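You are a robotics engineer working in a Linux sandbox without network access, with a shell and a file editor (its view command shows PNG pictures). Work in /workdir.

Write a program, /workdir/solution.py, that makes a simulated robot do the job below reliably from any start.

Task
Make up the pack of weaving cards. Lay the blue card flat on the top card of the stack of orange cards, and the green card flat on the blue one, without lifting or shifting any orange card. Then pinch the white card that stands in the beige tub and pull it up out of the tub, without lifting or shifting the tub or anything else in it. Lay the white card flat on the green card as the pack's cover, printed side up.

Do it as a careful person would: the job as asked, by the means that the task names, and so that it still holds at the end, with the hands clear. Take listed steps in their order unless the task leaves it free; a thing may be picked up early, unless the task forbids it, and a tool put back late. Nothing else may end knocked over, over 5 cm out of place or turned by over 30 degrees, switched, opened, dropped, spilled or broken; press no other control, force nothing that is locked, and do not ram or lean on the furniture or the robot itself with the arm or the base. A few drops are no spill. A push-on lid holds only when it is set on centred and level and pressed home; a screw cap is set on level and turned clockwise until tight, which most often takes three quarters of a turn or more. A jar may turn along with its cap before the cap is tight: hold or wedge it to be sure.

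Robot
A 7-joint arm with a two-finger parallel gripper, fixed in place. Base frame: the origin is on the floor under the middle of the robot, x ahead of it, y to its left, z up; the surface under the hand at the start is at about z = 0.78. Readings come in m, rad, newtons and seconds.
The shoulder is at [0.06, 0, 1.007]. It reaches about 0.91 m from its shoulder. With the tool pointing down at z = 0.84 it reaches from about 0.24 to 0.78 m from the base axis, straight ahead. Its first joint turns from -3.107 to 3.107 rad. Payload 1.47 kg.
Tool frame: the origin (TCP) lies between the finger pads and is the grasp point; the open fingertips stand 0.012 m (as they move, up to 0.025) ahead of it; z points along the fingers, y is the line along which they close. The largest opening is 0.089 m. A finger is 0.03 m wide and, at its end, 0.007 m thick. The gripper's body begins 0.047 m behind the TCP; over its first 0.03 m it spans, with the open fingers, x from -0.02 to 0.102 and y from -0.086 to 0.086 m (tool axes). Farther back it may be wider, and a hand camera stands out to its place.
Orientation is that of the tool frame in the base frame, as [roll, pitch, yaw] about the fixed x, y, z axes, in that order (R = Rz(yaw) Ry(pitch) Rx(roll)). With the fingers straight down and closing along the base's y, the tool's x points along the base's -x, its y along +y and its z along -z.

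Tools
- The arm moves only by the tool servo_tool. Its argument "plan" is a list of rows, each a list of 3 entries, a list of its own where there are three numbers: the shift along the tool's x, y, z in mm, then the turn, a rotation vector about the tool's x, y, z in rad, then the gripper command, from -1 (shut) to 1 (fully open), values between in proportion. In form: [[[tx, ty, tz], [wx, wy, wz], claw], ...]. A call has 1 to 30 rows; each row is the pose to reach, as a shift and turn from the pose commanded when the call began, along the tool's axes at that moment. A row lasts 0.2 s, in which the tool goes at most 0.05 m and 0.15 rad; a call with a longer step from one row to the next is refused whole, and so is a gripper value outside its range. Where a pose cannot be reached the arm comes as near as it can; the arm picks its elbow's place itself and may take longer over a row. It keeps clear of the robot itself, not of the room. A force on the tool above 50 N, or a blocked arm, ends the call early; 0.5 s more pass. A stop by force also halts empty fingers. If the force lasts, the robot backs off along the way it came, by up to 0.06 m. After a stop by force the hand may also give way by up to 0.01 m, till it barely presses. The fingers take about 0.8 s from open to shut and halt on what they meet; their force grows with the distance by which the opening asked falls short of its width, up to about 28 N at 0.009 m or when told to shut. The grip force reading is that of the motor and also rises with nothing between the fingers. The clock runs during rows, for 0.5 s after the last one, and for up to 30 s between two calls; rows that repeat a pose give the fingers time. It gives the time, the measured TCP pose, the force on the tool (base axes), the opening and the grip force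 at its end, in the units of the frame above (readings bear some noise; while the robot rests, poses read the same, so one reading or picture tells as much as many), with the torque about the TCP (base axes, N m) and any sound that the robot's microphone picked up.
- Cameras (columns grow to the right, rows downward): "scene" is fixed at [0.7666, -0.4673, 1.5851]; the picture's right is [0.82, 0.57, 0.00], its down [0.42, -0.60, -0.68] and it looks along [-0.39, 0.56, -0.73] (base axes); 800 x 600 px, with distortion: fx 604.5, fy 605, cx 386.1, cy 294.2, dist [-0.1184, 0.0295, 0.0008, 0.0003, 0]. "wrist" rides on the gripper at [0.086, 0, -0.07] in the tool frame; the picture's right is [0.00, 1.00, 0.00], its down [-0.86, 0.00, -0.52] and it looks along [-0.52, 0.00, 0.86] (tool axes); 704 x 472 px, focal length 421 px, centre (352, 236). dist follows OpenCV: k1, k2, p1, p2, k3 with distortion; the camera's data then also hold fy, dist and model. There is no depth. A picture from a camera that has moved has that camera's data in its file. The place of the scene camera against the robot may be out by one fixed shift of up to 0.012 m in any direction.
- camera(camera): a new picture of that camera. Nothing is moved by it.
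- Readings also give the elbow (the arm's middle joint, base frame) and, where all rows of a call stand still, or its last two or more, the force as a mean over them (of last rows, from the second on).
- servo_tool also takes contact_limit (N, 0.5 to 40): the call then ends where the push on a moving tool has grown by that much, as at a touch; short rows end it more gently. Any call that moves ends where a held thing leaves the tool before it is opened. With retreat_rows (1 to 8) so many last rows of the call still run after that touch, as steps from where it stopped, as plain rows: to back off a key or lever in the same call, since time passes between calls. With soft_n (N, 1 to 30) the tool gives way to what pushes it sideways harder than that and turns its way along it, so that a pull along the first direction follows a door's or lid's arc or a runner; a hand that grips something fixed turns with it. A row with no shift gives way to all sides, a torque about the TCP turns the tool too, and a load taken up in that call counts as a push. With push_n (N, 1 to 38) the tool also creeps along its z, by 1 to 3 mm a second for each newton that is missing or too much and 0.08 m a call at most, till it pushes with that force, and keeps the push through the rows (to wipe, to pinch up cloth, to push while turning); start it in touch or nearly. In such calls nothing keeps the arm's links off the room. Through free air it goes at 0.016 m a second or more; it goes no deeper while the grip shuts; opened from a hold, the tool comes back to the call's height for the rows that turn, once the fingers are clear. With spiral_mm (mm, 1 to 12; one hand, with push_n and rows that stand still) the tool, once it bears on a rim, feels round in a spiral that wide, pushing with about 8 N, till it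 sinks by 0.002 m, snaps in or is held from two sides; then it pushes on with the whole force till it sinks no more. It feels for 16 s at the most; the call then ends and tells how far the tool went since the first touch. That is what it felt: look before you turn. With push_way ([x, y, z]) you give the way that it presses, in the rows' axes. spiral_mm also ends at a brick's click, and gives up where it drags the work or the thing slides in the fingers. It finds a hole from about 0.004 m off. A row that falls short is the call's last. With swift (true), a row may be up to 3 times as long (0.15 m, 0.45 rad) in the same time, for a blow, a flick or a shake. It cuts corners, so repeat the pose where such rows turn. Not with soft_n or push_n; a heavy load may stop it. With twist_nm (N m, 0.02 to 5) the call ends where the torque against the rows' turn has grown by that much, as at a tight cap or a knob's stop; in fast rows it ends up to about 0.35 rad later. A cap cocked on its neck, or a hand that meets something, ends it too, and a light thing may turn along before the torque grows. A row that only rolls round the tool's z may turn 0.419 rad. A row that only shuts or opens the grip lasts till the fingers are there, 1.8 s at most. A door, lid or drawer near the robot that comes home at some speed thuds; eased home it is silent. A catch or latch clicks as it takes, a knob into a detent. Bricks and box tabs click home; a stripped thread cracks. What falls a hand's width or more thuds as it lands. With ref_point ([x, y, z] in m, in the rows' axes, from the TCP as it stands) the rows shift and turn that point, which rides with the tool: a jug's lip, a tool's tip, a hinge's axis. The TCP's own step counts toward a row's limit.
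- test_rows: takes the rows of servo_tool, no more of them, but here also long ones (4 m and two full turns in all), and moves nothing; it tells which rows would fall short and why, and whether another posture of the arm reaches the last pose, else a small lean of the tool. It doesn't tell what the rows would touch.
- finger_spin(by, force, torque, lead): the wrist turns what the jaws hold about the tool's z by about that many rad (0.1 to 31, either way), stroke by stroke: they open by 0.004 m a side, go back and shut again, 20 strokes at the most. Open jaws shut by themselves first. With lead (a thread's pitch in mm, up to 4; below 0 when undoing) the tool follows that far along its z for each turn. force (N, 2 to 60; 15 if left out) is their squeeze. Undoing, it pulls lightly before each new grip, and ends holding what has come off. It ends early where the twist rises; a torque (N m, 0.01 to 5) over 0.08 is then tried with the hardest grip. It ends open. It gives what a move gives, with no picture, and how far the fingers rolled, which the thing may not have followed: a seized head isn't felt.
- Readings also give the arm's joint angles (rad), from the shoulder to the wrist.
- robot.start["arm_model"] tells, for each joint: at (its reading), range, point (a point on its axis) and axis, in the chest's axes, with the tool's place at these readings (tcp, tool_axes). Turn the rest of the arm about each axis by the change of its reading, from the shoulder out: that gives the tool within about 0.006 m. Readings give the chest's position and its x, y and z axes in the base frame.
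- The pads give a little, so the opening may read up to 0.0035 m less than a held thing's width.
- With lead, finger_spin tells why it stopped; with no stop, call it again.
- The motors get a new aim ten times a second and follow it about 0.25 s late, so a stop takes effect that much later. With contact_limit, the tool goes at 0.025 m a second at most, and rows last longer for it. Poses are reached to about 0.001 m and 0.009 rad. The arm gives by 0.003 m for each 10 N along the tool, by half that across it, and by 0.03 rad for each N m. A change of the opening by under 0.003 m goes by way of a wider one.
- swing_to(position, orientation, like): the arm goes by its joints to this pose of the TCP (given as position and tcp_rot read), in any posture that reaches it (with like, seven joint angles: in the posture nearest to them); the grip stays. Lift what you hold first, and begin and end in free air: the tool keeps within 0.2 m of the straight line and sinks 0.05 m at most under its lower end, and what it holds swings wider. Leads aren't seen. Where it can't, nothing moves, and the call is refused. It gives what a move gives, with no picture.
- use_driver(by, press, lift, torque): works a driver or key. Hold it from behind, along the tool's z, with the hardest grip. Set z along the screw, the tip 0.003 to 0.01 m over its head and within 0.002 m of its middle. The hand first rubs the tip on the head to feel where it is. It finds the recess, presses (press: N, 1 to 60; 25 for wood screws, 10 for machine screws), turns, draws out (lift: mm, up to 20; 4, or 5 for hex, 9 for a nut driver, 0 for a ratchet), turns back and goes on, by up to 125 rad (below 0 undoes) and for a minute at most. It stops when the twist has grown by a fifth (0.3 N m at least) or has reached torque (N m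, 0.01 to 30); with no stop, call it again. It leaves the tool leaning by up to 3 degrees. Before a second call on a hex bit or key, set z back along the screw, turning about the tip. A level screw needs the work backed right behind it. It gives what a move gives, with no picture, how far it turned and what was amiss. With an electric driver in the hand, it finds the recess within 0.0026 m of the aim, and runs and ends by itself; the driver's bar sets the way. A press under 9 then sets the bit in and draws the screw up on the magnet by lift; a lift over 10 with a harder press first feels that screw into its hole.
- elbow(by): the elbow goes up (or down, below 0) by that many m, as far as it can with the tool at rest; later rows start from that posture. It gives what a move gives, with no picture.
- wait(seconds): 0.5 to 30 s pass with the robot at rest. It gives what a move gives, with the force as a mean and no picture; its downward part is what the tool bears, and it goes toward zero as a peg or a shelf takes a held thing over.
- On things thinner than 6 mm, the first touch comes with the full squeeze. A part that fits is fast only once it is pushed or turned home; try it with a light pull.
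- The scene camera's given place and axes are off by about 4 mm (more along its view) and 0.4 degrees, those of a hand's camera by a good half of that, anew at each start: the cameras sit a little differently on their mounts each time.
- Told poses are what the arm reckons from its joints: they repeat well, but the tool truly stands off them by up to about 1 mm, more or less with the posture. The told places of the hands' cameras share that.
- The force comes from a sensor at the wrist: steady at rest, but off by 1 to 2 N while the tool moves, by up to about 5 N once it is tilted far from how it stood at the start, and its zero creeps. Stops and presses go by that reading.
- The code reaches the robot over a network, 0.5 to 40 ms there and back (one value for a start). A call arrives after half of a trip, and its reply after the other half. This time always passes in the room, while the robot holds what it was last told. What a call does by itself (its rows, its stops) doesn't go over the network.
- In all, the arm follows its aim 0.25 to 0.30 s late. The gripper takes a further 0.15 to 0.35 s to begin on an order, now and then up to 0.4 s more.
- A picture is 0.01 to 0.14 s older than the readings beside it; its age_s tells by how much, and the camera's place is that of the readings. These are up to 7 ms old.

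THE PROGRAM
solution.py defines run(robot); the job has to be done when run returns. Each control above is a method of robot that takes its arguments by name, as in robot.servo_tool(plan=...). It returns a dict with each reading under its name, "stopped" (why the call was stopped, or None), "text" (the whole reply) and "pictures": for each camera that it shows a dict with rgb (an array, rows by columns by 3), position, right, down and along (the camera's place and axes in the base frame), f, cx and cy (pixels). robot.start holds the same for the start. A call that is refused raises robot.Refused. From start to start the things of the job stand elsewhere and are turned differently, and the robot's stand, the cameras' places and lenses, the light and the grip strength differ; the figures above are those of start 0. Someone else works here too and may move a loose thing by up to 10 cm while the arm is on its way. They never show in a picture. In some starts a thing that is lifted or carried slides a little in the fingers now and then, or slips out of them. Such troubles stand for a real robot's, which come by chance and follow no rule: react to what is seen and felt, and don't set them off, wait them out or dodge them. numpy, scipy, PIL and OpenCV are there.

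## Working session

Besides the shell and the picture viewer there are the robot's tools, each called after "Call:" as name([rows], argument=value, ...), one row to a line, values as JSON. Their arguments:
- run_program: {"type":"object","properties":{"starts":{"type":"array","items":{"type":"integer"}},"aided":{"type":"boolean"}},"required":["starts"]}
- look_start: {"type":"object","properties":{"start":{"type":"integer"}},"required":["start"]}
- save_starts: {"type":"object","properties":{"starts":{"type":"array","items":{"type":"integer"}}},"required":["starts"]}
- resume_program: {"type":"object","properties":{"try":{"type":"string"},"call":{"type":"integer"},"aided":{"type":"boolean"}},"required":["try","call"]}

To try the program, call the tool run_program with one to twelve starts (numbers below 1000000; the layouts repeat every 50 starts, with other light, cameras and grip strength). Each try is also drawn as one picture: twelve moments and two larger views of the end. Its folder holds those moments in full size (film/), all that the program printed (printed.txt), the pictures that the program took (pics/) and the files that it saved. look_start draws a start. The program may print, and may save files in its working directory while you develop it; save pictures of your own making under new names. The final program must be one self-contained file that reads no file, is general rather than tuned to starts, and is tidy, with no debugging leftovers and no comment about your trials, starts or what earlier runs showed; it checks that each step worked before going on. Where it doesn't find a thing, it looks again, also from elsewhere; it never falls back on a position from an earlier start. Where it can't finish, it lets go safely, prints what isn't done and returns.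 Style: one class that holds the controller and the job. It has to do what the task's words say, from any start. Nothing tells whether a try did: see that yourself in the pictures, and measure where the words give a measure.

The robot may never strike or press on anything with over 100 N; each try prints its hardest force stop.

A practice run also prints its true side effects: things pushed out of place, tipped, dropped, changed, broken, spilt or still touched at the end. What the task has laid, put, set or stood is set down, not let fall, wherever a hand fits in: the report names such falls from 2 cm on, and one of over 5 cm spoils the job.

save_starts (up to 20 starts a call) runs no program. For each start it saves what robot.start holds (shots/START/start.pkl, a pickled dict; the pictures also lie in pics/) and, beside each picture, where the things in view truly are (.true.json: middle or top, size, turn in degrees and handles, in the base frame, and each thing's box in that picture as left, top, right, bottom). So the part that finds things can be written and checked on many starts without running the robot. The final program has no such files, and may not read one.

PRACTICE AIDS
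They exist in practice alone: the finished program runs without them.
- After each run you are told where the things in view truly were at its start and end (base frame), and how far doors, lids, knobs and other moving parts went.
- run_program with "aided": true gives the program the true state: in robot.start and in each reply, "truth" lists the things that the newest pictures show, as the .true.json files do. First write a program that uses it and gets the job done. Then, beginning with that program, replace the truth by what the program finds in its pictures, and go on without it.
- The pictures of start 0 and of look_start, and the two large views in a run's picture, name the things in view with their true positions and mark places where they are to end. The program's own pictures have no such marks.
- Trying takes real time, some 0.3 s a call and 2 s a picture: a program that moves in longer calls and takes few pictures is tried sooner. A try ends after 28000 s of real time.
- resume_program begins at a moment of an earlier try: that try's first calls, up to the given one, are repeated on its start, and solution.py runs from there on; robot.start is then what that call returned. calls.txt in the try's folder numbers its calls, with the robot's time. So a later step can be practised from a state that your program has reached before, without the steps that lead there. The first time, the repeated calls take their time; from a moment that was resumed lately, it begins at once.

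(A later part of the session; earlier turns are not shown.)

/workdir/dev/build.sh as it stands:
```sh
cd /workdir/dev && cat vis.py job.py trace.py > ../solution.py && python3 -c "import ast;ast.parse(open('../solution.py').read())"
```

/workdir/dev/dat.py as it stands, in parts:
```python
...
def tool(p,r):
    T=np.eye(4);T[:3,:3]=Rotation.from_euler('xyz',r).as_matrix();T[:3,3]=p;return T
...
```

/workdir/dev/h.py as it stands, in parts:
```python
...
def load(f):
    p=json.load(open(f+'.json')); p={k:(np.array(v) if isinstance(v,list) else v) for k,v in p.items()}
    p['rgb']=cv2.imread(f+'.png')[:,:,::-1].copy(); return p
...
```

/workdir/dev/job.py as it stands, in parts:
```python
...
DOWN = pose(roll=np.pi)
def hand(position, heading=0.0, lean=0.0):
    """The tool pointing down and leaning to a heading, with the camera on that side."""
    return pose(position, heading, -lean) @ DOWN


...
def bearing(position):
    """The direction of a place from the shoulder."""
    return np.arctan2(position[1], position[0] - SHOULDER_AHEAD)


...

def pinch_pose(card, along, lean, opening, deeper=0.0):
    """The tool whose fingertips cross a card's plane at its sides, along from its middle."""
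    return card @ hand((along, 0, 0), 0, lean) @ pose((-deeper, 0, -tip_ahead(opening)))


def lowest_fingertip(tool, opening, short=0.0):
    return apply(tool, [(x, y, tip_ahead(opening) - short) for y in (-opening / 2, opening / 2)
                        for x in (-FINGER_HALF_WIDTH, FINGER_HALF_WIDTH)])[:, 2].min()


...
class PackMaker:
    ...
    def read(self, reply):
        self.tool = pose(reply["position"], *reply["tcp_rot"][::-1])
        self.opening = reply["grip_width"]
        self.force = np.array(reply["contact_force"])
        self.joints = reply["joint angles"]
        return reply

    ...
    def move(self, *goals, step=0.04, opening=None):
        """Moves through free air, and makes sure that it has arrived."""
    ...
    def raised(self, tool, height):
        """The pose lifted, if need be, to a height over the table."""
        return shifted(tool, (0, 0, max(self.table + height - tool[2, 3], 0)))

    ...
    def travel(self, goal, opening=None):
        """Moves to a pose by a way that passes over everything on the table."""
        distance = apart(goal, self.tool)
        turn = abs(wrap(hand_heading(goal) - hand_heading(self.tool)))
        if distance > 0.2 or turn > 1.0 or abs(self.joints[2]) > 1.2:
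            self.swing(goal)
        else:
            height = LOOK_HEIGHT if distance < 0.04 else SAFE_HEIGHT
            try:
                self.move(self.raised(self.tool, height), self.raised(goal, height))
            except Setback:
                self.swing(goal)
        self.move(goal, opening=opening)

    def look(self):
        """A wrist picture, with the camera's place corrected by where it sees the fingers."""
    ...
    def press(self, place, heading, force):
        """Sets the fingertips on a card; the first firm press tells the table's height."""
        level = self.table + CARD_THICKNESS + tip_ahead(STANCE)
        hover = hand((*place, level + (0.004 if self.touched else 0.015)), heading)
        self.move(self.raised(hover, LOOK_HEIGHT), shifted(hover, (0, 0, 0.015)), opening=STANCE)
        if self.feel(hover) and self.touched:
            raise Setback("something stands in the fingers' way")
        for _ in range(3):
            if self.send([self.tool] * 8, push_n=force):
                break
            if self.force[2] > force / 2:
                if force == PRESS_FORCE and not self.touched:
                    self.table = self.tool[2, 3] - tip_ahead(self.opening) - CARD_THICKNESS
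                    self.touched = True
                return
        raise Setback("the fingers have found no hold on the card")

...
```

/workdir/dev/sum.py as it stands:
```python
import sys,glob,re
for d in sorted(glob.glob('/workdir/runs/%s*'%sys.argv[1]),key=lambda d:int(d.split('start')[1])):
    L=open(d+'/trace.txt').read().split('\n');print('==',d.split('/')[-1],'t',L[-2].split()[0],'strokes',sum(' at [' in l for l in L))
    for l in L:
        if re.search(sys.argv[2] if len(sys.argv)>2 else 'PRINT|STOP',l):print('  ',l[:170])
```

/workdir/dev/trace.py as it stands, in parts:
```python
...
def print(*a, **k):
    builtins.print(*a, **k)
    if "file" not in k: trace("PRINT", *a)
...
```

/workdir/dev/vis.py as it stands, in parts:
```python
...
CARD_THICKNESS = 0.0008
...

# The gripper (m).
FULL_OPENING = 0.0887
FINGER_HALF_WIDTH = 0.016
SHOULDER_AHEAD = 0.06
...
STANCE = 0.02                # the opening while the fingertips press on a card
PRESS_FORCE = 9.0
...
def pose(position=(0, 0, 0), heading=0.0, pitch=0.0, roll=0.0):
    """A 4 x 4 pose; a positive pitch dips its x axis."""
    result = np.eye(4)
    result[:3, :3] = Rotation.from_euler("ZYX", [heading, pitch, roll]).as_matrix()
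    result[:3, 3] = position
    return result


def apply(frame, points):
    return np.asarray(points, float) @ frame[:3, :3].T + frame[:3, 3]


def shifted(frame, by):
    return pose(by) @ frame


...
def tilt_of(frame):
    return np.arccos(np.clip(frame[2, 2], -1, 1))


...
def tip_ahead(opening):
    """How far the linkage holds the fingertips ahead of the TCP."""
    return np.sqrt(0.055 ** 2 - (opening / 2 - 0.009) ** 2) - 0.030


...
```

```bash
cd /workdir/dev; python3 sum.py 032 'PRINT|STOP|REFUSED|laid|room ([0-9]|1[0-9])$'; python3 sum.py 032_start84 'PRINT| at |pinch' | head -24; python3 sum.py 032_start68 'PRINT|green at |pinch' | head -24; ls ../runs/032_start84/pics/*.png | sed -n 9,16p
```

```text
== 032_start50 t 230 strokes 10
   23 blue at [0.543 0.303 0.781] inset 270.2 skew 21.9 berth [0.31 0.32] table 0.7800 overlap 0.00 room 11
   100 laid [-1.258 -0.896  0.161] 0.32113338336759323
   182 laid [-0.968 -0.329  2.11 ] 0.02770742419290858
   227 laid [-0.341  0.611  0.843] 0.3009751804483126
   230 PRINT The pack is made up: blue, green and the white cover.
== 032_start61 t 227 strokes 10
   22 blue at [0.481 0.286 0.781] inset 260.9 skew 30.8 berth [0.26 0.38] table 0.7800 overlap 0.00 room 11
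   102 laid [-1.181  0.138  0.277] 0.3420447217552284
   122 green at [0.321 0.307 0.781] inset 100.8 skew 1.3 berth [0.26 0.38] table 0.7800 overlap 0.00 room 10
   183 laid [-0.952  0.267  1.163] 0.014786337877135498
   224 laid [-0.028 -1.138  0.487] -0.07803443624285837
   227 PRINT The pack is made up: blue, green and the white cover.
== 032_start62 t 192 strokes 8
   22 blue at [0.54  0.389 0.781] inset 269.3 skew 6.7 berth [0.31 0.45] table 0.7800 overlap 0.00 room 10
   100 laid [-0.323  0.113 -0.602] 0.08392720093060821
   154 laid [-0.998  0.728  0.57 ] 0.5168422424743184
   189 laid [0.808 0.282 0.36 ] -0.221608210291974
   192 PRINT The pack is made up: blue, green and the white cover.
== 032_start67 t 246 strokes 11
   24 blue at [0.527 0.185 0.781] inset 257.6 skew -41.1 berth [0.31 0.36] table 0.7800 overlap 0.00 room 13
   115 laid [-0.823  0.343  0.108] 0.27567929494827637
   200 laid [-1.376 -0.152  0.43 ] -0.011538905601579339
   243 laid [-0.516 -0.243  0.533] -0.08770369030654056
   246 PRINT The pack is made up: blue, green and the white cover.
== 032_start68 t 266 strokes 13
   90 laid [-0.256  0.382  0.074] -0.168767923901187
   94 green at [0.534 0.156 0.781] inset 264.2 skew 1.7 berth [0.31 0.36] table 0.7798 overlap 0.00 room 17
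   165 PRINT The green card: it has moved.
   221 laid [-0.449 -0.206  0.48 ] 0.121339916354311
   263 laid [-0.157  0.953  0.338] 0.03550243894625049
   266 PRINT The pack is made up: blue, green and the white cover.
== 032_start84 t 251 strokes 12
   72 PRINT The blue card: the fingers have missed it.
   127 laid [0.002 0.337 2.877] 0.07025968997844077
   131 green at [0.497 0.382 0.781] inset 275.8 skew -36.6 berth [0.26 0.39] table 0.7800 overlap 0.00 room 11
   211 laid [0.123 0.192 1.205] 0.7141793832030284
   248 laid [0.925 0.051 1.835] 0.372523063705662
   251 PRINT The pack is made up: blue, green and the white cover.
== 032_start84 t 251 strokes 12
   26 blue at [0.366 0.399 0.781] inset 144.8 skew -35.0 berth [0.26 0.4 ] table 0.7800 overlap 0.00 room 104
   42 blue at [0.267 0.385 0.781] inset 45.7 skew -1.7 berth [0.26 0.39] table 0.7800 overlap 0.00 room 65
   53 blue at [0.234 0.384 0.781] inset 12.7 skew 1.0 berth [0.26 0.39] table 0.7800 overlap 0.00 room 65
   62 blue at [0.229 0.385 0.781] inset 8.4 skew 0.2 berth [0.26 0.39] table 0.7800 overlap 0.00 room 66
   68 before pinch [-0.364 -0.247  0.   ] q 1.00
   72 pinch 0.0528 of 0.0584 [-1.1  1.   2.1]
   72 PRINT The blue card: the fingers have missed it.
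   79 blue at [0.273 0.343 0.781] inset 52.0 skew 0.9 berth [0.26 0.39] table 0.7800 overlap 0.00 room 24
   92 blue at [0.236 0.381 0.781] inset 15.1 skew 0.3 berth [0.26 0.39] table 0.7800 overlap 0.00 room 62
   101 blue at [0.23  0.381 0.781] inset 9.1 skew -0.2 berth [0.26 0.39] table 0.7800 overlap 0.00 room 61
   107 before pinch [-0.477 -0.325  0.   ] q 1.00
   112 pinch 0.0580 of 0.0584 [ 0.5 -0.3  0.1]
   131 green at [0.497 0.382 0.781] inset 275.8 skew -36.6 berth [0.26 0.39] table 0.7800 overlap 0.00 room 11
   145 green at [0.456 0.381 0.781] inset 234.6 skew -36.8 berth [0.26 0.39] table 0.7800 overlap 0.00 room 41
   160 green at [0.351 0.369 0.781] inset 129.7 skew -0.6 berth [0.26 0.39] table 0.7800 overlap 0.00 room 67
   174 green at [0.249 0.386 0.781] inset 27.6 skew 1.4 berth [0.26 0.39] table 0.7800 overlap 0.00 room 65
   184 green at [0.23  0.386 0.781] inset 8.9 skew 0.4 berth [0.26 0.39] table 0.7800 overlap 0.00 room 65
   191 before pinch [-0.408 -0.431  0.   ] q 1.00
   195 pinch 0.0608 of 0.0612 [ 0.4 -0.6  0.2]
   227 pinch 0.0760 of 0.0764 [0.8 0.  0.7]
   251 PRINT The pack is made up: blue, green and the white cover.
== 032_start68 t 266 strokes 13
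   68 before pinch [-0.065  0.122  0.   ] q 1.00
   73 pinch 0.0581 of 0.0584 [0.4 0.1 0.5]
   94 green at [0.534 0.156 0.781] inset 264.2 skew 1.7 berth [0.31 0.36] table 0.7798 overlap 0.00 room 17
   108 green at [0.501 0.189 0.781] inset 231.8 skew 1.6 berth [0.31 0.36] table 0.7798 overlap 0.00 room 47
   122 green at [0.425 0.263 0.781] inset 154.6 skew -0.2 berth [0.31 0.36] table 0.7798 overlap 0.00 room 94
   137 green at [0.34  0.332 0.781] inset 69.6 skew 0.6 berth [0.31 0.36] table 0.7798 overlap 0.00 room 44
   150 green at [0.284 0.356 0.781] inset 14.0 skew 1.4 berth [0.31 0.36] table 0.7798 overlap 0.00 room 66
   158 green at [0.278 0.356 0.781] inset 7.5 skew -0.3 berth [0.31 0.36] table 0.7798 overlap 0.00 room 67
   165 before pinch [ 0.047 -4.758  0.   ] q 0.02
   165 PRINT The green card: it has moved.
   171 green at [0.357 0.348 0.781] inset 86.8 skew -0.2 berth [0.31 0.36] table 0.7798 overlap 0.00 room 65
   184 green at [0.284 0.358 0.781] inset 13.6 skew 1.5 berth [0.31 0.36] table 0.7798 overlap 0.00 room 68
   193 green at [0.278 0.359 0.781] inset 7.7 skew -0.3 berth [0.31 0.36] table 0.7798 overlap 0.00 room 69
   199 before pinch [-0.023  0.083  0.   ] q 1.00
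   203 pinch 0.0581 of 0.0584 [0.6 0.6 0.5]
   237 pinch 0.0760 of 0.0764 [ 0.9  0.9 -0.4]
   266 PRINT The pack is made up: blue, green and the white cover.
../runs/032_start84/pics/033_wrist.png
../runs/032_start84/pics/042_wrist.png
../runs/032_start84/pics/051_wrist.png
../runs/032_start84/pics/057_wrist.png
../runs/032_start84/pics/065_wrist.png
../runs/032_start84/pics/074_wrist.png
../runs/032_start84/pics/083_wrist.png
../runs/032_start84/pics/089_wrist.png
```

Call:
run_program(starts=[51,52,53,54,55,56,57,58,59,60])

```text
start 51: the program ran to its end; ended at 259 s after 166 calls; force stops 0; side effects: none; picture: runs/033_start51/film.png
truly, at the start (base frame, m): blue card blank middle [0.392, 0.12, 0.78], turned -155.0 degrees; weaving card middle [0.749, 0.271, 0.789], turned -83.0 degrees; green card blank middle [0.299, 0.2, 0.78], turned -175.0 degrees; pasteboard stock card middle [0.476, 0.259, 0.845], turned -167.0 degrees; waste tub middle [0.45, 0.253, 0.828], turned 103.0 degrees; bead box lid middle [0.671, 0.123, 0.805], turned to -0.0 degrees (shut 0.0, open 170.0); red bead box middle [0.671, 0.12, 0.792], turned -91.0 degrees; bead scale tare button middle [0.654, -0.325, 0.799], slid to -0.0 (shut 0.0, open 0.002); measuring jug middle [0.81, -0.128, 0.852], turned 180.0 degrees; brass bead bangle middle [0.45, 0.253, 0.787], turned 103.0 degrees; bead dish middle [0.5, -0.42, 0.796], turned -90.0 degrees; bead scale middle [0.74, -0.27, 0.789], turned -90.0 degrees; black bead bag middle [0.78, 0.065, 0.786], turned -90.0 degrees; blue bead jar lid middle [0.35, -0.46, 0.837], turned -90.0 degrees
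truly, at the end (base frame, m): pasteboard stock card middle [0.749, 0.27, 0.792], turned 6.0 degrees; waste tub middle [0.45, 0.253, 0.828], turned 103.0 degrees; brass bead bangle middle [0.45, 0.253, 0.787], turned 103.0 degrees; threading chart middle [0.633, 0.32, 0.78], its own corners [[0.577, 0.41, 0.78], [0.571, 0.234, 0.78], [0.689, 0.23, 0.78], [0.695, 0.406, 0.78]], 100% lying open; bead box lid middle [0.671, 0.123, 0.805], turned to -0.0 degrees (shut 0.0, open 170.0); red bead box middle [0.671, 0.12, 0.792], turned -91.0 degrees; lace bobbin bag middle [0.679, 0.467, 0.789], turned -90.0 degrees; drop spindle middle [0.77, 0.479, 0.796], turned -13.0 degrees; clear seed bead bag middle [0.782, 0.182, 0.783], turned -90.0 degrees; old shell piece bag middle [0.786, 0.373, 0.786], turned -90.0 degrees; gold bugle bead bag middle [0.78, 0.116, 0.783], turned -90.0 degrees; black bead bag middle [0.78, 0.065, 0.786], turned -90.0 degrees
truly, parts that move: bead box lid turns from 0 (shut) to 170 (open) degrees: -0 at the start, -0 to -0 on the way, -0 at the end; bead scale tare button slides from 0 (shut) to 2 (open) mm: -0 at the start, -0 to -0 on the way, -0 at the end
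The pack is made up: blue, green and the white cover.

start 52: the program ran to its end; ended at 239 s after 154 calls; force stops 0; side effects: none; picture: runs/033_start52/film.png
truly, at the start (base frame, m): blue card blank middle [0.495, 0.203, 0.78], turned -42.0 degrees; weaving card middle [0.799, 0.221, 0.789], turned -83.0 degrees; green card blank middle [0.566, 0.032, 0.78], turned 104.0 degrees; pasteboard stock card middle [0.504, -0.138, 0.845], turned 139.0 degrees; waste tub middle [0.484, -0.12, 0.828], turned 49.0 degrees; blue bead jar lid middle [0.4, -0.51, 0.837], turned -90.0 degrees; blue bead jar middle [0.4, -0.51, 0.81], turned -90.0 degrees; brass bead bangle middle [0.484, -0.12, 0.787], turned 49.0 degrees; bead dish middle [0.55, -0.47, 0.796], turned -90.0 degrees; red bead jar lid middle [0.42, -0.63, 0.837], turned -90.0 degrees; bead scale tare button middle [0.704, -0.375, 0.799], slid to -0.0 (shut 0.0, open 0.002); red bead jar middle [0.42, -0.63, 0.81], turned -90.0 degrees; resin pendant mould middle [0.69, -0.51, 0.785], turned -82.0 degrees
truly, at the end (base frame, m): pasteboard stock card middle [0.799, 0.221, 0.792], turned 7.0 degrees; waste tub middle [0.484, -0.12, 0.828], turned 49.0 degrees; brass bead bangle middle [0.484, -0.12, 0.787], turned 49.0 degrees; bead box lid middle [0.721, 0.073, 0.805], turned to -0.0 degrees (shut 0.0, open 170.0); red bead box middle [0.721, 0.07, 0.792], turned -91.0 degrees; bead scale tare button middle [0.704, -0.375, 0.799], slid to -0.0 (shut 0.0, open 0.002); bead dish middle [0.55, -0.47, 0.796], turned -90.0 degrees; blue bead jar lid middle [0.4, -0.51, 0.837], turned -90.0 degrees; bead scale middle [0.79, -0.32, 0.789], turned -90.0 degrees; black bead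 bag middle [0.83, 0.015, 0.786], turned -90.0 degrees; blue bead jar middle [0.4, -0.51, 0.81], turned -90.0 degrees; measuring jug middle [0.86, -0.178, 0.852], turned 180.0 degrees; gold bugle bead bag middle [0.83, 0.066, 0.783], turned -90.0 degrees
truly, parts that move: bead scale tare button slides from 0 (shut) to 2 (open) mm: -0 at the start, -0 to -0 on the way, -0 at the end; bead box lid turns from 0 (shut) to 170 (open) degrees: -0 at the start, -0 to -0 on the way, -0 at the end
The pack is made up: blue, green and the white cover.

start 53: the program ran to its end; ended at 200 s after 140 calls; force stops 0; side effects: none; picture: runs/033_start53/film.png
truly, at the start (base frame, m): blue card blank middle [0.436, 0.4, 0.78], turned -55.0 degrees; weaving card middle [0.699, 0.221, 0.789], turned -83.0 degrees; green card blank middle [0.405, 0.244, 0.78], turned -114.0 degrees; pasteboard stock card middle [0.426, 0.037, 0.845], turned 62.0 degrees; waste tub middle [0.439, 0.061, 0.828], turned -28.0 degrees; brass bead bangle middle [0.439, 0.061, 0.787], turned -28.0 degrees; bead box lid middle [0.621, 0.073, 0.805], turned to -0.0 degrees (shut 0.0, open 170.0); threading chart middle [0.583, 0.27, 0.78], its own corners [[0.527, 0.36, 0.78], [0.521, 0.184, 0.78], [0.639, 0.18, 0.78], [0.645, 0.356, 0.78]], 100% lying open; red bead box middle [0.621, 0.07, 0.792], turned -91.0 degrees; weaving card middle [0.699, 0.222, 0.788], turned -83.0 degrees; weaving card middle [0.7, 0.22, 0.785], turned -84.0 degrees; weaving card middle [0.703, 0.219, 0.78], turned -73.0 degrees
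truly, at the end (base frame, m): pasteboard stock card middle [0.699, 0.221, 0.792], turned 6.0 degrees; waste tub middle [0.439, 0.061, 0.828], turned -28.0 degrees; brass bead bangle middle [0.439, 0.061, 0.787], turned -28.0 degrees; bead box lid middle [0.621, 0.073, 0.805], turned to -0.0 degrees (shut 0.0, open 170.0); red bead box middle [0.621, 0.07, 0.792], turned -91.0 degrees; threading chart middle [0.583, 0.27, 0.78], its own corners [[0.527, 0.36, 0.78], [0.521, 0.184, 0.78], [0.639, 0.18, 0.78], [0.645, 0.356, 0.78]], 100% lying open; black bead bag middle [0.73, 0.015, 0.786], turned -90.0 degrees; gold bugle bead bag middle [0.73, 0.066, 0.783], turned -90.0 degrees; clear seed bead bag middle [0.732, 0.132, 0.783], turned -90.0 degrees; large pompom ring middle [0.803, -0.001, 0.781], turned -90.0 degrees; small pompom ring middle [0.806, 0.002, 0.783], turned -90.0 degrees; shell disc bag middle [0.821, 0.094, 0.784], turned -90.0 degrees; amber bead bag middle [0.808, 0.176, 0.786], turned -90.0 degrees; measuring jug middle [0.76, -0.178, 0.852], turned 180.0 degrees; old shell piece bag middle [0.736, 0.323, 0.786], turned -90.0 degrees; drop spindle middle [0.72, 0.429, 0.796], turned -13.0 degrees
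truly, parts that move: bead box lid turns from 0 (shut) to 170 (open) degrees: -0 at the start, -0 to -0 on the way, -0 at the end; bead scale tare button slides from 0 (shut) to 2 (open) mm: -0 at the start, -0 to -0 on the way, -0 at the end
The pack is made up: blue, green and the white cover.

start 54: the program ran to its end; ended at 193 s after 133 calls; force stops 0; side effects: none; picture: runs/033_start54/film.png
truly, at the start (base frame, m): blue card blank middle [0.532, 0.298, 0.78], turned -158.0 degrees; weaving card middle [0.799, 0.271, 0.789], turned -83.0 degrees; green card blank middle [0.38, 0.298, 0.78], turned 89.0 degrees; pasteboard stock card middle [0.588, 0.101, 0.845], turned -144.0 degrees; waste tub middle [0.566, 0.085, 0.828], turned 126.0 degrees; brass bead bangle middle [0.566, 0.085, 0.787], turned 126.0 degrees; threading chart middle [0.683, 0.32, 0.78], its own corners [[0.627, 0.41, 0.78], [0.621, 0.235, 0.78], [0.739, 0.23, 0.78], [0.745, 0.406, 0.78]], 100% lying open; bead box lid middle [0.721, 0.123, 0.805], turned to -0.0 degrees (shut 0.0, open 170.0); red bead box middle [0.721, 0.12, 0.792], turned -91.0 degrees
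truly, at the end (base frame, m): pasteboard stock card middle [0.798, 0.272, 0.792], turned 6.0 degrees; waste tub middle [0.566, 0.085, 0.828], turned 126.0 degrees; brass bead bangle middle [0.566, 0.085, 0.787], turned 126.0 degrees; bead box lid middle [0.721, 0.123, 0.805], turned to -0.0 degrees (shut 0.0, open 170.0); red bead box middle [0.721, 0.12, 0.792], turned -91.0 degrees; threading chart middle [0.683, 0.32, 0.78], its own corners [[0.627, 0.41, 0.78], [0.621, 0.235, 0.78], [0.739, 0.23, 0.78], [0.745, 0.406, 0.78]], 100% lying open; black bead bag middle [0.83, 0.065, 0.786], turned -90.0 degrees; gold bugle bead bag middle [0.83, 0.116, 0.783], turned -90.0 degrees; clear seed bead bag middle [0.832, 0.182, 0.783], turned -90.0 degrees; weaving card middle [0.801, 0.27, 0.784], turned -82.0 degrees; weaving card middle [0.802, 0.27, 0.783], turned -79.0 degrees; weaving card middle [0.802, 0.27, 0.782], turned -81.0 degrees; weaving card middle [0.803, 0.269, 0.781], turned -77.0 degrees; weaving card middle [0.803, 0.269, 0.78], turned -73.0 degrees; large pompom ring middle [0.903, 0.049, 0.781], turned -90.0 degrees; small pompom ring middle [0.906, 0.052, 0.783], turned -90.0 degrees
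truly, parts that move: bead box lid turns from 0 (shut) to 170 (open) degrees: -0 at the start, -0 to -0 on the way, -0 at the end
The pack is made up: blue, green and the white cover.

start 55: the program ran to its end; ended at 106 s after 85 calls; force stops 0; side effects: stock card doesn't lie flat; picture: runs/033_start55/film.png
truly, at the start (base frame, m): blue card blank middle [0.433, 0.568, 0.78], turned -9.0 degrees; weaving card middle [0.749, 0.271, 0.789], turned -83.0 degrees; green card blank middle [0.482, 0.219, 0.78], turned -142.0 degrees; pasteboard stock card middle [0.345, -0.035, 0.845], turned 1.0 degrees; waste tub middle [0.372, -0.034, 0.828], turned -89.0 degrees
truly, at the end (base frame, m): blue card blank middle [0.493, 0.623, 0.78], turned -14.0 degrees; weaving card middle [0.749, 0.271, 0.789], turned -83.0 degrees; green card blank middle [0.482, 0.219, 0.78], turned -142.0 degrees; pasteboard stock card middle [0.345, -0.035, 0.845], turned 1.0 degrees; waste tub middle [0.372, -0.034, 0.828], turned -89.0 degrees; brass bead bangle middle [0.372, -0.034, 0.787], turned -89.0 degrees; bead box lid middle [0.671, 0.123, 0.805], turned to -0.0 degrees (shut 0.0, open 170.0); red bead box middle [0.671, 0.12, 0.792], turned -91.0 degrees; black bead bag middle [0.78, 0.065, 0.786], turned -90.0 degrees; measuring jug middle [0.81, -0.128, 0.852], turned 180.0 degrees; gold bugle bead bag middle [0.78, 0.116, 0.783], turned -90.0 degrees; threading chart middle [0.633, 0.32, 0.78], its own corners [[0.577, 0.41, 0.78], [0.571, 0.234, 0.78], [0.689, 0.23, 0.78], [0.695, 0.406, 0.78]], 100% lying open
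truly, parts that move: bead box lid turns from 0 (shut) to 170 (open) degrees: -0 at the start, -0 to -0 on the way, -0 at the end
The blue card: the hand has not arrived (out of reach).
The blue card: the hand has not arrived (out of reach).
The blue card: the hand has not arrived (out of reach).
The blue card: the hand has not arrived (out of reach).
The blue card: the hand has not arrived (out of reach).
The blue card: the hand has not arrived (out of reach).
Stopped: the blue card could not be laid.
Not done: the pack lacks the blue, the green, the white card.

start 56: the program ran to its end; ended at 194 s after 140 calls; force stops 0; side effects: none; picture: runs/033_start56/film.png
truly, at the start (base frame, m): blue card blank middle [0.405, 0.448, 0.78], turned 145.0 degrees; weaving card middle [0.799, 0.321, 0.789], turned -83.0 degrees; green card blank middle [0.488, 0.435, 0.78], turned -113.0 degrees; pasteboard stock card middle [0.524, 0.172, 0.845], turned -43.0 degrees; waste tub middle [0.543, 0.154, 0.828], turned -133.0 degrees; brass bead bangle middle [0.543, 0.154, 0.787], turned -133.0 degrees; bead scale tare button middle [0.704, -0.275, 0.799], slid to -0.0 (shut 0.0, open 0.002); bead box lid middle [0.721, 0.173, 0.805], turned to -0.0 degrees (shut 0.0, open 170.0); measuring jug middle [0.86, -0.078, 0.852], turned 180.0 degrees; bead dish middle [0.55, -0.37, 0.796], turned -90.0 degrees; bead scale middle [0.79, -0.22, 0.789], turned -90.0 degrees; red bead box middle [0.721, 0.17, 0.792], turned -91.0 degrees; blue bead jar lid middle [0.4, -0.41, 0.837], turned -90.0 degrees; black bead bag middle [0.83, 0.115, 0.786], turned -90.0 degrees; blue bead jar middle [0.4, -0.41, 0.81], turned -90.0 degrees
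truly, at the end (base frame, m): pasteboard stock card middle [0.799, 0.321, 0.792], turned 6.0 degrees; waste tub middle [0.543, 0.154, 0.828], turned -133.0 degrees; brass bead bangle middle [0.543, 0.154, 0.787], turned -133.0 degrees; bead box lid middle [0.721, 0.173, 0.805], turned to -0.0 degrees (shut 0.0, open 170.0); red bead box middle [0.721, 0.17, 0.792], turned -91.0 degrees; threading chart middle [0.683, 0.37, 0.78], its own corners [[0.627, 0.46, 0.78], [0.621, 0.284, 0.78], [0.739, 0.28, 0.78], [0.745, 0.456, 0.78]], 100% lying open; black bead bag middle [0.83, 0.115, 0.786], turned -90.0 degrees; gold bugle bead bag middle [0.83, 0.166, 0.783], turned -90.0 degrees; clear seed bead bag middle [0.832, 0.232, 0.783], turned -90.0 degrees; large pompom ring middle [0.903, 0.098, 0.781], turned -90.0 degrees; small pompom ring middle [0.906, 0.102, 0.783], turned -90.0 degrees; shell disc bag middle [0.921, 0.194, 0.784], turned -90.0 degrees; amber bead bag middle [0.908, 0.276, 0.786], turned -90.0 degrees; measuring jug middle [0.86, -0.078, 0.852], turned 180.0 degrees; lace bobbin bag middle [0.729, 0.517, 0.789], turned -90.0 degrees; drop spindle middle [0.82, 0.529, 0.796], turned -13.0 degrees
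truly, parts that move: bead scale tare button slides from 0 (shut) to 2 (open) mm: -0 at the start, -0 to -0 on the way, -0 at the end; bead box lid turns from 0 (shut) to 170 (open) degrees: -0 at the start, -0 to -0 on the way, -0 at the end
The pack is made up: blue, green and the white cover.

start 57: the program ran to its end; ended at 193 s after 134 calls; force stops 0; side effects: none; picture: runs/033_start57/film.png
truly, at the start (base frame, m): blue card blank middle [0.386, 0.365, 0.78], turned 49.0 degrees; weaving card middle [0.799, 0.221, 0.789], turned -83.0 degrees; green card blank middle [0.507, 0.255, 0.78], turned -4.0 degrees; pasteboard stock card middle [0.46, -0.173, 0.845], turned 156.0 degrees; waste tub middle [0.436, -0.162, 0.828], turned 66.0 degrees; brass bead bangle middle [0.436, -0.162, 0.787], turned 66.0 degrees; bead box lid middle [0.721, 0.073, 0.805], turned to -0.0 degrees (shut 0.0, open 170.0); red bead box middle [0.721, 0.07, 0.792], turned -91.0 degrees; threading chart middle [0.683, 0.27, 0.78], its own corners [[0.627, 0.36, 0.78], [0.621, 0.184, 0.78], [0.739, 0.18, 0.78], [0.745, 0.356, 0.78]], 100% lying open
truly, at the end (base frame, m): pasteboard stock card middle [0.799, 0.221, 0.792], turned 6.0 degrees; waste tub middle [0.436, -0.162, 0.828], turned 66.0 degrees; brass bead bangle middle [0.436, -0.162, 0.787], turned 66.0 degrees; blue bead jar lid middle [0.4, -0.51, 0.837], turned -90.0 degrees; bead dish middle [0.55, -0.47, 0.796], turned -90.0 degrees; blue bead jar middle [0.4, -0.51, 0.81], turned -90.0 degrees; bead scale tare button middle [0.704, -0.375, 0.799], slid to -0.0 (shut 0.0, open 0.002); bead box lid middle [0.721, 0.073, 0.805], turned to -0.0 degrees (shut 0.0, open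 170.0); red bead box middle [0.721, 0.07, 0.792], turned -91.0 degrees; bead scale middle [0.79, -0.32, 0.789], turned -90.0 degrees
truly, parts that move: bead box lid turns from 0 (shut) to 170 (open) degrees: -0 at the start, -0 to -0 on the way, -0 at the end; bead scale tare button slides from 0 (shut) to 2 (open) mm: -0 at the start, -0 to -0 on the way, -0 at the end
The pack is made up: blue, green and the white cover.

start 58: the program ran to its end; ended at 273 s after 175 calls; force stops 0; side effects: none; picture: runs/033_start58/film.png
truly, at the start (base frame, m): blue card blank middle [0.402, 0.369, 0.78], turned -162.0 degrees; weaving card middle [0.749, 0.221, 0.789], turned -83.0 degrees; green card blank middle [0.306, -0.036, 0.78], turned 120.0 degrees; pasteboard stock card middle [0.471, 0.11, 0.845], turned 142.0 degrees; waste tub middle [0.45, 0.126, 0.828], turned 52.0 degrees; bead scale tare button middle [0.654, -0.375, 0.799], slid to -0.0 (shut 0.0, open 0.002); bead dish middle [0.5, -0.47, 0.796], turned -90.0 degrees; blue bead jar lid middle [0.35, -0.51, 0.837], turned -90.0 degrees; blue bead jar middle [0.35, -0.51, 0.81], turned -90.0 degrees; bead scale middle [0.74, -0.32, 0.789], turned -90.0 degrees
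truly, at the end (base frame, m): pasteboard stock card middle [0.749, 0.221, 0.792], turned 6.0 degrees; waste tub middle [0.45, 0.126, 0.828], turned 52.0 degrees; brass bead bangle middle [0.45, 0.126, 0.787], turned 52.0 degrees; bead box lid middle [0.671, 0.073, 0.805], turned to -0.0 degrees (shut 0.0, open 170.0); red bead box middle [0.671, 0.07, 0.792], turned -91.0 degrees; threading chart middle [0.633, 0.27, 0.78], its own corners [[0.577, 0.36, 0.78], [0.571, 0.184, 0.78], [0.689, 0.18, 0.78], [0.695, 0.356, 0.78]], 100% lying open; clear seed bead bag middle [0.782, 0.132, 0.783], turned -90.0 degrees; gold bugle bead bag middle [0.78, 0.066, 0.783], turned -90.0 degrees; black bead bag middle [0.78, 0.015, 0.786], turned -90.0 degrees; lace bobbin bag middle [0.679, 0.417, 0.789], turned -90.0 degrees; drop spindle middle [0.77, 0.429, 0.796], turned -13.0 degrees; old shell piece bag middle [0.786, 0.323, 0.786], turned -90.0 degrees; amber bead bag middle [0.858, 0.176, 0.786], turned -90.0 degrees
truly, parts that move: bead scale tare button slides from 0 (shut) to 2 (open) mm: -0 at the start, -0 to -0 on the way, -0 at the end; bead box lid turns from 0 (shut) to 170 (open) degrees: -0 at the start, -0 to -0 on the way, -0 at the end
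The pack is made up: blue, green and the white cover.

start 59: the program ran to its end; ended at 184 s after 133 calls; force stops 0; side effects: none; picture: runs/033_start59/film.png
truly, at the start (base frame, m): blue card blank middle [0.459, 0.485, 0.78], turned -82.0 degrees; weaving card middle [0.749, 0.321, 0.789], turned -83.0 degrees; green card blank middle [0.318, 0.385, 0.78], turned -101.0 degrees; pasteboard stock card middle [0.508, -0.064, 0.845], turned -60.0 degrees; waste tub middle [0.521, -0.087, 0.828], turned -150.0 degrees; brass bead bangle middle [0.521, -0.087, 0.787], turned -150.0 degrees; bead box lid middle [0.671, 0.173, 0.805], turned to -0.0 degrees (shut 0.0, open 170.0)
truly, at the end (base frame, m): pasteboard stock card middle [0.749, 0.321, 0.792], turned 7.0 degrees; waste tub middle [0.521, -0.087, 0.828], turned -150.0 degrees; brass bead bangle middle [0.521, -0.087, 0.787], turned -150.0 degrees; bead scale tare button middle [0.654, -0.275, 0.799], slid to -0.0 (shut 0.0, open 0.002); bead scale middle [0.74, -0.22, 0.789], turned -90.0 degrees; bead dish middle [0.5, -0.37, 0.796], turned -90.0 degrees; measuring jug middle [0.81, -0.078, 0.852], turned 180.0 degrees; bead box lid middle [0.671, 0.173, 0.805], turned to -0.0 degrees (shut 0.0, open 170.0); red bead box middle [0.671, 0.17, 0.792], turned -91.0 degrees; blue bead jar lid middle [0.35, -0.41, 0.837], turned -90.0 degrees; black bead bag middle [0.78, 0.115, 0.786], turned -90.0 degrees; blue bead jar middle [0.35, -0.41, 0.81], turned -90.0 degrees; gold bugle bead bag middle [0.78, 0.166, 0.783], turned -90.0 degrees; large pompom ring middle [0.853, 0.099, 0.781], turned -90.0 degrees; small pompom ring middle [0.856, 0.102, 0.783], turned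 -90.0 degrees
truly, parts that move: bead box lid turns from 0 (shut) to 170 (open) degrees: -0 at the start, -0 to -0 on the way, -0 at the end; bead scale tare button slides from 0 (shut) to 2 (open) mm: -0 at the start, -0 to -0 on the way, -0 at the end
The pack is made up: blue, green and the white cover.

start 60: the program ran to its end; ended at 207 s after 147 calls; force stops 0; side effects: none; picture: runs/033_start60/film.png
truly, at the start (base frame, m): blue card blank middle [0.46, 0.404, 0.78], turned 179.0 degrees; weaving card middle [0.699, 0.271, 0.789], turned -83.0 degrees; green card blank middle [0.372, 0.349, 0.78], turned 174.0 degrees; pasteboard stock card middle [0.397, 0.12, 0.845], turned 31.0 degrees; waste tub middle [0.42, 0.134, 0.828], turned -59.0 degrees; brass bead bangle middle [0.42, 0.134, 0.787], turned -59.0 degrees; bead box lid middle [0.621, 0.123, 0.805], turned to -0.0 degrees (shut 0.0, open 170.0); threading chart middle [0.583, 0.32, 0.78], its own corners [[0.527, 0.41, 0.78], [0.521, 0.234, 0.78], [0.639, 0.23, 0.78], [0.645, 0.406, 0.78]], 100% lying open; red bead box middle [0.621, 0.12, 0.792], turned -91.0 degrees; weaving card middle [0.699, 0.272, 0.788], turned -83.0 degrees; weaving card middle [0.7, 0.27, 0.785], turned -84.0 degrees; weaving card middle [0.701, 0.27, 0.784], turned -83.0 degrees; weaving card middle [0.702, 0.27, 0.783], turned -80.0 degrees; weaving card middle [0.703, 0.269, 0.781], turned -77.0 degrees; weaving card middle [0.703, 0.269, 0.78], turned -73.0 degrees; clear seed bead bag middle [0.732, 0.182, 0.783], turned -90.0 degrees
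truly, at the end (base frame, m): pasteboard stock card middle [0.7, 0.272, 0.792], turned 7.0 degrees; waste tub middle [0.42, 0.134, 0.828], turned -59.0 degrees; brass bead bangle middle [0.42, 0.134, 0.787], turned -59.0 degrees; bead box lid middle [0.621, 0.123, 0.805], turned to -0.0 degrees (shut 0.0, open 170.0); red bead box middle [0.621, 0.12, 0.792], turned -91.0 degrees; threading chart middle [0.583, 0.32, 0.78], its own corners [[0.527, 0.41, 0.78], [0.521, 0.234, 0.78], [0.639, 0.23, 0.78], [0.645, 0.406, 0.78]], 100% lying open; clear seed bead bag middle [0.732, 0.182, 0.783], turned -90.0 degrees; gold bugle bead bag middle [0.73, 0.116, 0.783], turned -90.0 degrees; black bead bag middle [0.73, 0.065, 0.786], turned -90.0 degrees; lace bobbin bag middle [0.629, 0.467, 0.789], turned -90.0 degrees; amber bead bag middle [0.808, 0.226, 0.786], turned -90.0 degrees; drop spindle middle [0.72, 0.479, 0.796], turned -13.0 degrees; large pompom ring middle [0.803, 0.049, 0.781], turned -90.0 degrees; shell disc bag middle [0.821, 0.144, 0.784], turned -90.0 degrees; small pompom ring middle [0.806, 0.052, 0.783], turned -90.0 degrees; old shell piece bag middle [0.736, 0.373, 0.786], turned -90.0 degrees
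truly, parts that move: bead box lid turns from 0 (shut) to 170 (open) degrees: -0 at the start, -0 to -0 on the way, -0 at the end; bead scale tare button slides from 0 (shut) to 2 (open) mm: -0 at the start, -0 to -0 on the way, -0 at the end
The pack is made up: blue, green and the white cover.
```

```bash
cd /workdir/dev; cut -c1-260 ../runs/033_start55/trace.txt | head -24; python3 sum.py 033 'PRINT T.*card:|STOP|REFUSED' | grep -v "start55" | cut -c1-150 | grep -v "blue card: the hand" | head -30; grep -n "def test_rows\|test_rows" *.py | head
```

```text
19 on pack orange [(array([-0.301, -0.964,  0.145]), 0.97)]
19 edge [0.27 0.1  0.78] tub [ 0.372 -0.032  0.875] pack [0.748 0.271 0.79 ] 6.494332303865223
20 REFUSED it found no way there; nothing moved
23 STOP  [0.4545, 0.5409, 1.0502] [0.2, -0.1, -0.1] [0.925, 0.942, 0.117, 0.391, -0.126, 1.765, 0.536] ['out of reach, approached as far as the arm can: row 11 (row 11: the arm is stretched; short by 0.037 m and 0.052 rad)']
23 PRINT The blue card: the hand has not arrived (out of reach).
29 blue at [0.433 0.568 0.781] inset 163.6 skew 9.1 berth [0.31 0.52] table 0.7800 overlap 0.00 room 83
50 STOP  [0.4473, 0.5935, 1.0162] [0.3, 0.0, 0.1] [1.016, 1.011, 0.058, 0.4, -0.15, 1.606, 0.66] ['out of reach, approached as far as the arm can: row 8 (row 8: the arm is stretched; short by 0.019 m and 0.052 rad)']
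50 STOP  [0.4459, 0.5926, 1.0198] [-0.2, 0.0, 0.2] [1.016, 1.004, 0.056, 0.4, -0.148, 1.611, 0.661] ['out of reach, approached as far as the arm can: row 1 (row 1: the arm is stretched; short by 0.03 m and 0.0 rad)']
50 REFUSED it found no way there; nothing moved
51 STOP  [0.446, 0.5926, 1.0196] [0.5, -0.3, 0.0] [1.016, 1.004, 0.056, 0.4, -0.148, 1.611, 0.661] ['out of reach, approached as far as the arm can: row 1 (row 1: the arm is stretched; short by 0.021 m and 0.07 rad)']
51 PRINT The blue card: the hand has not arrived (out of reach).
62 STOP  [0.4466, 0.5943, 1.0166] [0.2, 0.1, 0.3] [0.974, 1.023, 0.276, 0.384, -0.342, 1.621, 0.696] ['out of reach, approached as far as the arm can: row 8 (row 8: the arm is stretched; short by 0.018 m and 0.052 rad)']
63 STOP  [0.4461, 0.5933, 1.0202] [0.2, -0.1, 0.4] [0.972, 1.014, 0.272, 0.391, -0.339, 1.621, 0.696] ['out of reach, approached as far as the arm can: row 1 (row 1: the arm is stretched; short by 0.03 m and 0.0 rad)']
63 REFUSED it found no way there; nothing moved
64 STOP  [0.4461, 0.5932, 1.02] [0.6, -0.3, 0.3] [0.972, 1.014, 0.272, 0.393, -0.339, 1.621, 0.696] ['out of reach, approached as far as the arm can: row 1 (row 1: the arm is stretched; short by 0.021 m and 0.07 rad)']
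64 PRINT The blue card: the hand has not arrived (out of reach).
74 STOP  [0.4469, 0.594, 1.0177] [0.0, -0.3, 0.8] [0.939, 0.979, 0.353, 0.473, -0.401, 1.587, 0.728] ['out of reach, approached as far as the arm can: row 8 (row 8: the arm is stretched; short by 0.02 m and 0.07 rad)']
75 STOP  [0.4467, 0.5925, 1.0207] [0.2, 0.0, -0.1] [0.939, 0.976, 0.351, 0.469, -0.401, 1.593, 0.726] ['out of reach, approached as far as the arm can: row 1 (row 1: the arm is stretched; short by 0.029 m and 0.0 rad)']
75 REFUSED it found no way there; nothing moved
76 STOP  [0.4467, 0.5927, 1.0208] [0.0, 0.1, 0.3] [0.956, 1.011, 0.342, 0.403, -0.401, 1.623, 0.716] ['out of reach, approached as far as the arm can: row 1 (row 1: the arm is stretched; short by 0.021 m and 0.07 rad)']
76 PRINT The blue card: the hand has not arrived (out of reach).
86 STOP  [0.4477, 0.5941, 1.0157] [0.1, -0.1, 0.0] [0.953, 1.011, 0.337, 0.417, -0.394, 1.609, 0.71] ['out of reach, approached as far as the arm can: row 8 (row 8: the arm is stretched; short by 0.018 m and 0.052 rad)']
87 STOP  [0.4473, 0.5923, 1.0198] [0.4, 0.2, -0.2] [0.956, 0.995, 0.311, 0.429, -0.372, 1.609, 0.709] ['out of reach, approached as far as the arm can: row 1 (row 1: the arm is stretched; short by 0.03 m and 0.0 rad)']
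87 REFUSED it found no way there; nothing moved
== 033_start51 t 255 strokes 11
== 033_start52 t 234 strokes 10
== 033_start53 t 196 strokes 8
== 033_start54 t 188 strokes 7
   20 REFUSED it found no way there; nothing moved
   23 STOP  [0.4545, 0.5409, 1.0502] [0.2, -0.1, -0.1] [0.925, 0.942, 0.117, 0.391, -0.126, 1.765, 0.536] ['out of reach, approached as far as the arm
   50 STOP  [0.4473, 0.5935, 1.0162] [0.3, 0.0, 0.1] [1.016, 1.011, 0.058, 0.4, -0.15, 1.606, 0.66] ['out of reach, approached as far as the arm can: 
   50 STOP  [0.4459, 0.5926, 1.0198] [-0.2, 0.0, 0.2] [1.016, 1.004, 0.056, 0.4, -0.148, 1.611, 0.661] ['out of reach, approached as far as the arm ca
   50 REFUSED it found no way there; nothing moved
   51 STOP  [0.446, 0.5926, 1.0196] [0.5, -0.3, 0.0] [1.016, 1.004, 0.056, 0.4, -0.148, 1.611, 0.661] ['out of reach, approached as far as the arm can
   62 STOP  [0.4466, 0.5943, 1.0166] [0.2, 0.1, 0.3] [0.974, 1.023, 0.276, 0.384, -0.342, 1.621, 0.696] ['out of reach, approached as far as the arm c
   63 STOP  [0.4461, 0.5933, 1.0202] [0.2, -0.1, 0.4] [0.972, 1.014, 0.272, 0.391, -0.339, 1.621, 0.696] ['out of reach, approached as far as the arm 
   63 REFUSED it found no way there; nothing moved
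   64 STOP  [0.4461, 0.5932, 1.02] [0.6, -0.3, 0.3] [0.972, 1.014, 0.272, 0.393, -0.339, 1.621, 0.696] ['out of reach, approached as far as the arm ca
   74 STOP  [0.4469, 0.594, 1.0177] [0.0, -0.3, 0.8] [0.939, 0.979, 0.353, 0.473, -0.401, 1.587, 0.728] ['out of reach, approached as far as the arm c
   75 STOP  [0.4467, 0.5925, 1.0207] [0.2, 0.0, -0.1] [0.939, 0.976, 0.351, 0.469, -0.401, 1.593, 0.726] ['out of reach, approached as far as the arm 
   75 REFUSED it found no way there; nothing moved
   76 STOP  [0.4467, 0.5927, 1.0208] [0.0, 0.1, 0.3] [0.956, 1.011, 0.342, 0.403, -0.401, 1.623, 0.716] ['out of reach, approached as far as the arm c
   86 STOP  [0.4477, 0.5941, 1.0157] [0.1, -0.1, 0.0] [0.953, 1.011, 0.337, 0.417, -0.394, 1.609, 0.71] ['out of reach, approached as far as the arm c
   87 STOP  [0.4473, 0.5923, 1.0198] [0.4, 0.2, -0.2] [0.956, 0.995, 0.311, 0.429, -0.372, 1.609, 0.709] ['out of reach, approached as far as the arm 
   87 REFUSED it found no way there; nothing moved
   88 STOP  [0.4475, 0.5923, 1.0195] [0.0, -0.3, -0.1] [0.962, 1.011, 0.309, 0.401, -0.372, 1.621, 0.705] ['out of reach, approached as far as the arm
   99 STOP  [0.4463, 0.5939, 1.0165] [-0.1, -0.3, 0.1] [0.953, 1.044, 0.421, 0.36, -0.478, 1.644, 0.714] ['out of reach, approached as far as the arm 
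   100 STOP  [0.446, 0.5936, 1.0199] [0.1, -0.1, -0.1] [0.956, 1.045, 0.421, 0.346, -0.482, 1.651, 0.714] ['out of reach, approached as far as the arm
   100 REFUSED it found no way there; nothing moved
   100 STOP  [0.446, 0.5936, 1.02] [-0.4, -0.1, 0.2] [0.944, 1.023, 0.426, 0.391, -0.48, 1.634, 0.723] ['out of reach, approached as far as the arm ca
   102 STOP  [0.4448, 0.5928, 1.023] [-0.1, -0.2, 0.2] [0.944, 1.018, 0.429, 0.391, -0.482, 1.639, 0.723] ['out of reach, approached as far as the arm
== 033_start56 t 189 strokes 8
== 033_start57 t 188 strokes 7
== 033_start58 t 268 strokes 12
```

```bash
cd /workdir/dev; python3 - <<'E'
import pickle,numpy as np,json,glob
C=[];R=[]
for s in range(40):
    d=pickle.load(open(f'/workdir/shots/{s}/start.pkl','rb'))
    C.append(d['chest position'])
    T={}
    for f in glob.glob(f'/workdir/shots/{s}/pics/*.true.json'):
        for t in json.load(open(f))['things']: T.setdefault(t['name'],t)
    for n in ('blue card blank','green card blank'): R.append((round(float(np.hypot(T[n]['centre'][0]-0.06,T[n]['centre'][1])),3),s))
print(np.min(C,0),np.max(C,0));print(sorted(R)[-6:],sorted(R)[:6]);print(json.dumps(d['arm_model'])[:900])
E
grep -n "SHOULDER_AHEAD\|WRIST_BEHIND" vis.py job.py
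```

```text
[-3.0000e-04 -2.0000e-04  1.0068e+00] [2.0000e-04 2.0000e-04 1.0073e+00]
[(0.622, 16), (0.628, 9), (0.641, 26), (0.648, 28), (0.648, 35), (0.68, 5)] [(0.188, 13), (0.207, 39), (0.235, 37), (0.249, 8), (0.284, 17), (0.291, 31)]
{"at": [0.82694, -0.09268, 0.01449, 2.01324, 0.00122, 1.22068, -2.30139], "range": [[-3.05433, 3.05433], [-2.02458, 2.05949], [-3.05433, 3.05433], [-0.05236, 3.15905], [-3.05433, 3.05433], [-1.65806, 3.10669], [-3.05433, 3.05433]], "point": [[0.06, 0.0, 0.0], [0.06, 0.0, 0.0], [0.0416, -0.0199, 0.2917], [0.0765, 0.019, 0.2966], [0.3086, 0.2787, 0.252], [0.3086, 0.2787, 0.252], [0.3594, 0.3354, 0.1551]], "axis": [[0.0, 0.0, 1.0], [-0.7359, 0.6771, 0.0], [-0.0626, -0.0681, 0.9957], [-0.7456, 0.6664, -0.0013], [0.6264, 0.7001, -0.3427], [-0.7453, 0.6667, -0.0002], [0.0004, 0.0002, -1.0]], "slides": [false, false, false, false, false, false, false], "tcp": [0.3594, 0.3354, 0.0053], "tool_axes": [[-1.0, -0.0008, -0.0004], [-0.0008, 1.0, 0.0002], [0.0004, 0.0002, -1.0]]}
vis.py:20:SHOULDER_AHEAD = 0.06
vis.py:21:WRIST_BEHIND = 0.27
job.py:19:    return np.arctan2(position[1], position[0] - SHOULDER_AHEAD)
job.py:182:            wrist = apply(tool, (0, 0, -WRIST_BEHIND))
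job.py:183:            if np.hypot(wrist[0] - SHOULDER_AHEAD, wrist[1]) > 0.3:
job.py:311:            camera = np.linalg.norm(places + 0.1 * ahead - (SHOULDER_AHEAD, 0), axis=1).min()
```

```bash
cd /workdir/dev; python3 - <<'E'
s=open('vis.py').read()
s=s.replace('''# The gripper (m).
''','''# The robot (m).
''').replace('''SHOULDER_AHEAD = 0.06
WRIST_BEHIND = 0.27
''','''SHOULDER = np.array([0.06, 0.0, 1.007])
WRIST_BEHIND = 0.247         # along the tool's axis, from the TCP
WRIST_OFFSET = 0.076         # from that axis, toward the shoulder
ARM_LENGTH = 0.62            # from shoulder to wrist, with the elbow still a little bent
''')
open('vis.py','w').write(s)
s=open('job.py').read()
s=s.replace('position[0] - SHOULDER_AHEAD)','position[0] - SHOULDER[0])')
s=s.replace('''            wrist = apply(tool, (0, 0, -WRIST_BEHIND))
            if np.hypot(wrist[0] - SHOULDER_AHEAD, wrist[1]) > 0.3:
''','''            if np.linalg.norm((apply(tool, (0, 0, -WRIST_BEHIND)) - SHOULDER)[:2]) > 0.31:
''')
s=s.replace('(SHOULDER_AHEAD, 0)','SHOULDER[:2]')
s=s.replace('''def pinch_pose(''','''def within_reach(tool):
    """The pose, leaned outward about the TCP if the arm is too short for it as it is."""
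    outward = pose(tool[:3, 3], bearing(tool[:3, 3]))
    for lean in np.arange(0, 0.7, 0.02):
        leaned = outward @ pose(pitch=-lean) @ np.linalg.inv(outward) @ tool
        wrist = apply(leaned, (0, 0, -WRIST_BEHIND)) - WRIST_OFFSET * outward[:3, 0]
        if np.linalg.norm(wrist - SHOULDER) < ARM_LENGTH:
            break
    return leaned


def pinch_pose(''')
s=s.replace('''        return shifted(tool, (0, 0, max(self.table + height - tool[2, 3], 0)))''','''        return within_reach(shifted(tool, (0, 0, max(self.table + height - tool[2, 3], 0))))''')
s=s.replace('''        self.move(goal, opening=opening)

    def look(self):''','''        self.move(within_reach(goal), opening=opening)

    def look(self):''')
s=s.replace('''        level = self.table + CARD_THICKNESS + tip_ahead(STANCE)
        hover = hand((*place, level + (0.004 if self.touched else 0.015)), heading)
''','''        hover = within_reach(hand((*place, self.table + 0.05), heading))
        gap = lowest_fingertip(hover, STANCE) - self.table - CARD_THICKNESS
        hover[2, 3] += (0.004 if self.touched else 0.015) - gap
''')
s=s.replace('''                if force == PRESS_FORCE and not self.touched:''','''                if force == PRESS_FORCE and tilt_of(hover @ DOWN) < 0.03 and not self.touched:''')
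s=s.replace('the first firm press tells','the first firm, upright press tells')
open('job.py','w').write(s)
E
sh build.sh
```

```text
(no output)
```

Call:
run_program(starts=[55])

```text
start 55: the program ran to its end; ended at 195 s after 140 calls; force stops 0; side effects: none; picture: runs/034_start55/film.png
truly, at the start (base frame, m): blue card blank middle [0.433, 0.568, 0.78], turned -9.0 degrees; weaving card middle [0.749, 0.271, 0.789], turned -83.0 degrees; green card blank middle [0.482, 0.219, 0.78], turned -142.0 degrees; pasteboard stock card middle [0.345, -0.035, 0.845], turned 1.0 degrees; waste tub middle [0.372, -0.034, 0.828], turned -89.0 degrees
truly, at the end (base frame, m): pasteboard stock card middle [0.748, 0.271, 0.792], turned 7.0 degrees; waste tub middle [0.372, -0.034, 0.828], turned -89.0 degrees; brass bead bangle middle [0.372, -0.034, 0.787], turned -89.0 degrees; bead box lid middle [0.671, 0.123, 0.805], turned to -0.0 degrees (shut 0.0, open 170.0); red bead box middle [0.671, 0.12, 0.792], turned -91.0 degrees; black bead bag middle [0.78, 0.065, 0.786], turned -90.0 degrees; measuring jug middle [0.81, -0.128, 0.852], turned 180.0 degrees; gold bugle bead bag middle [0.78, 0.116, 0.783], turned -90.0 degrees
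truly, parts that move: bead box lid turns from 0 (shut) to 170 (open) degrees: -0 at the start, -0 to -0 on the way, -0 at the end
The pack is made up: blue, green and the white cover.
```

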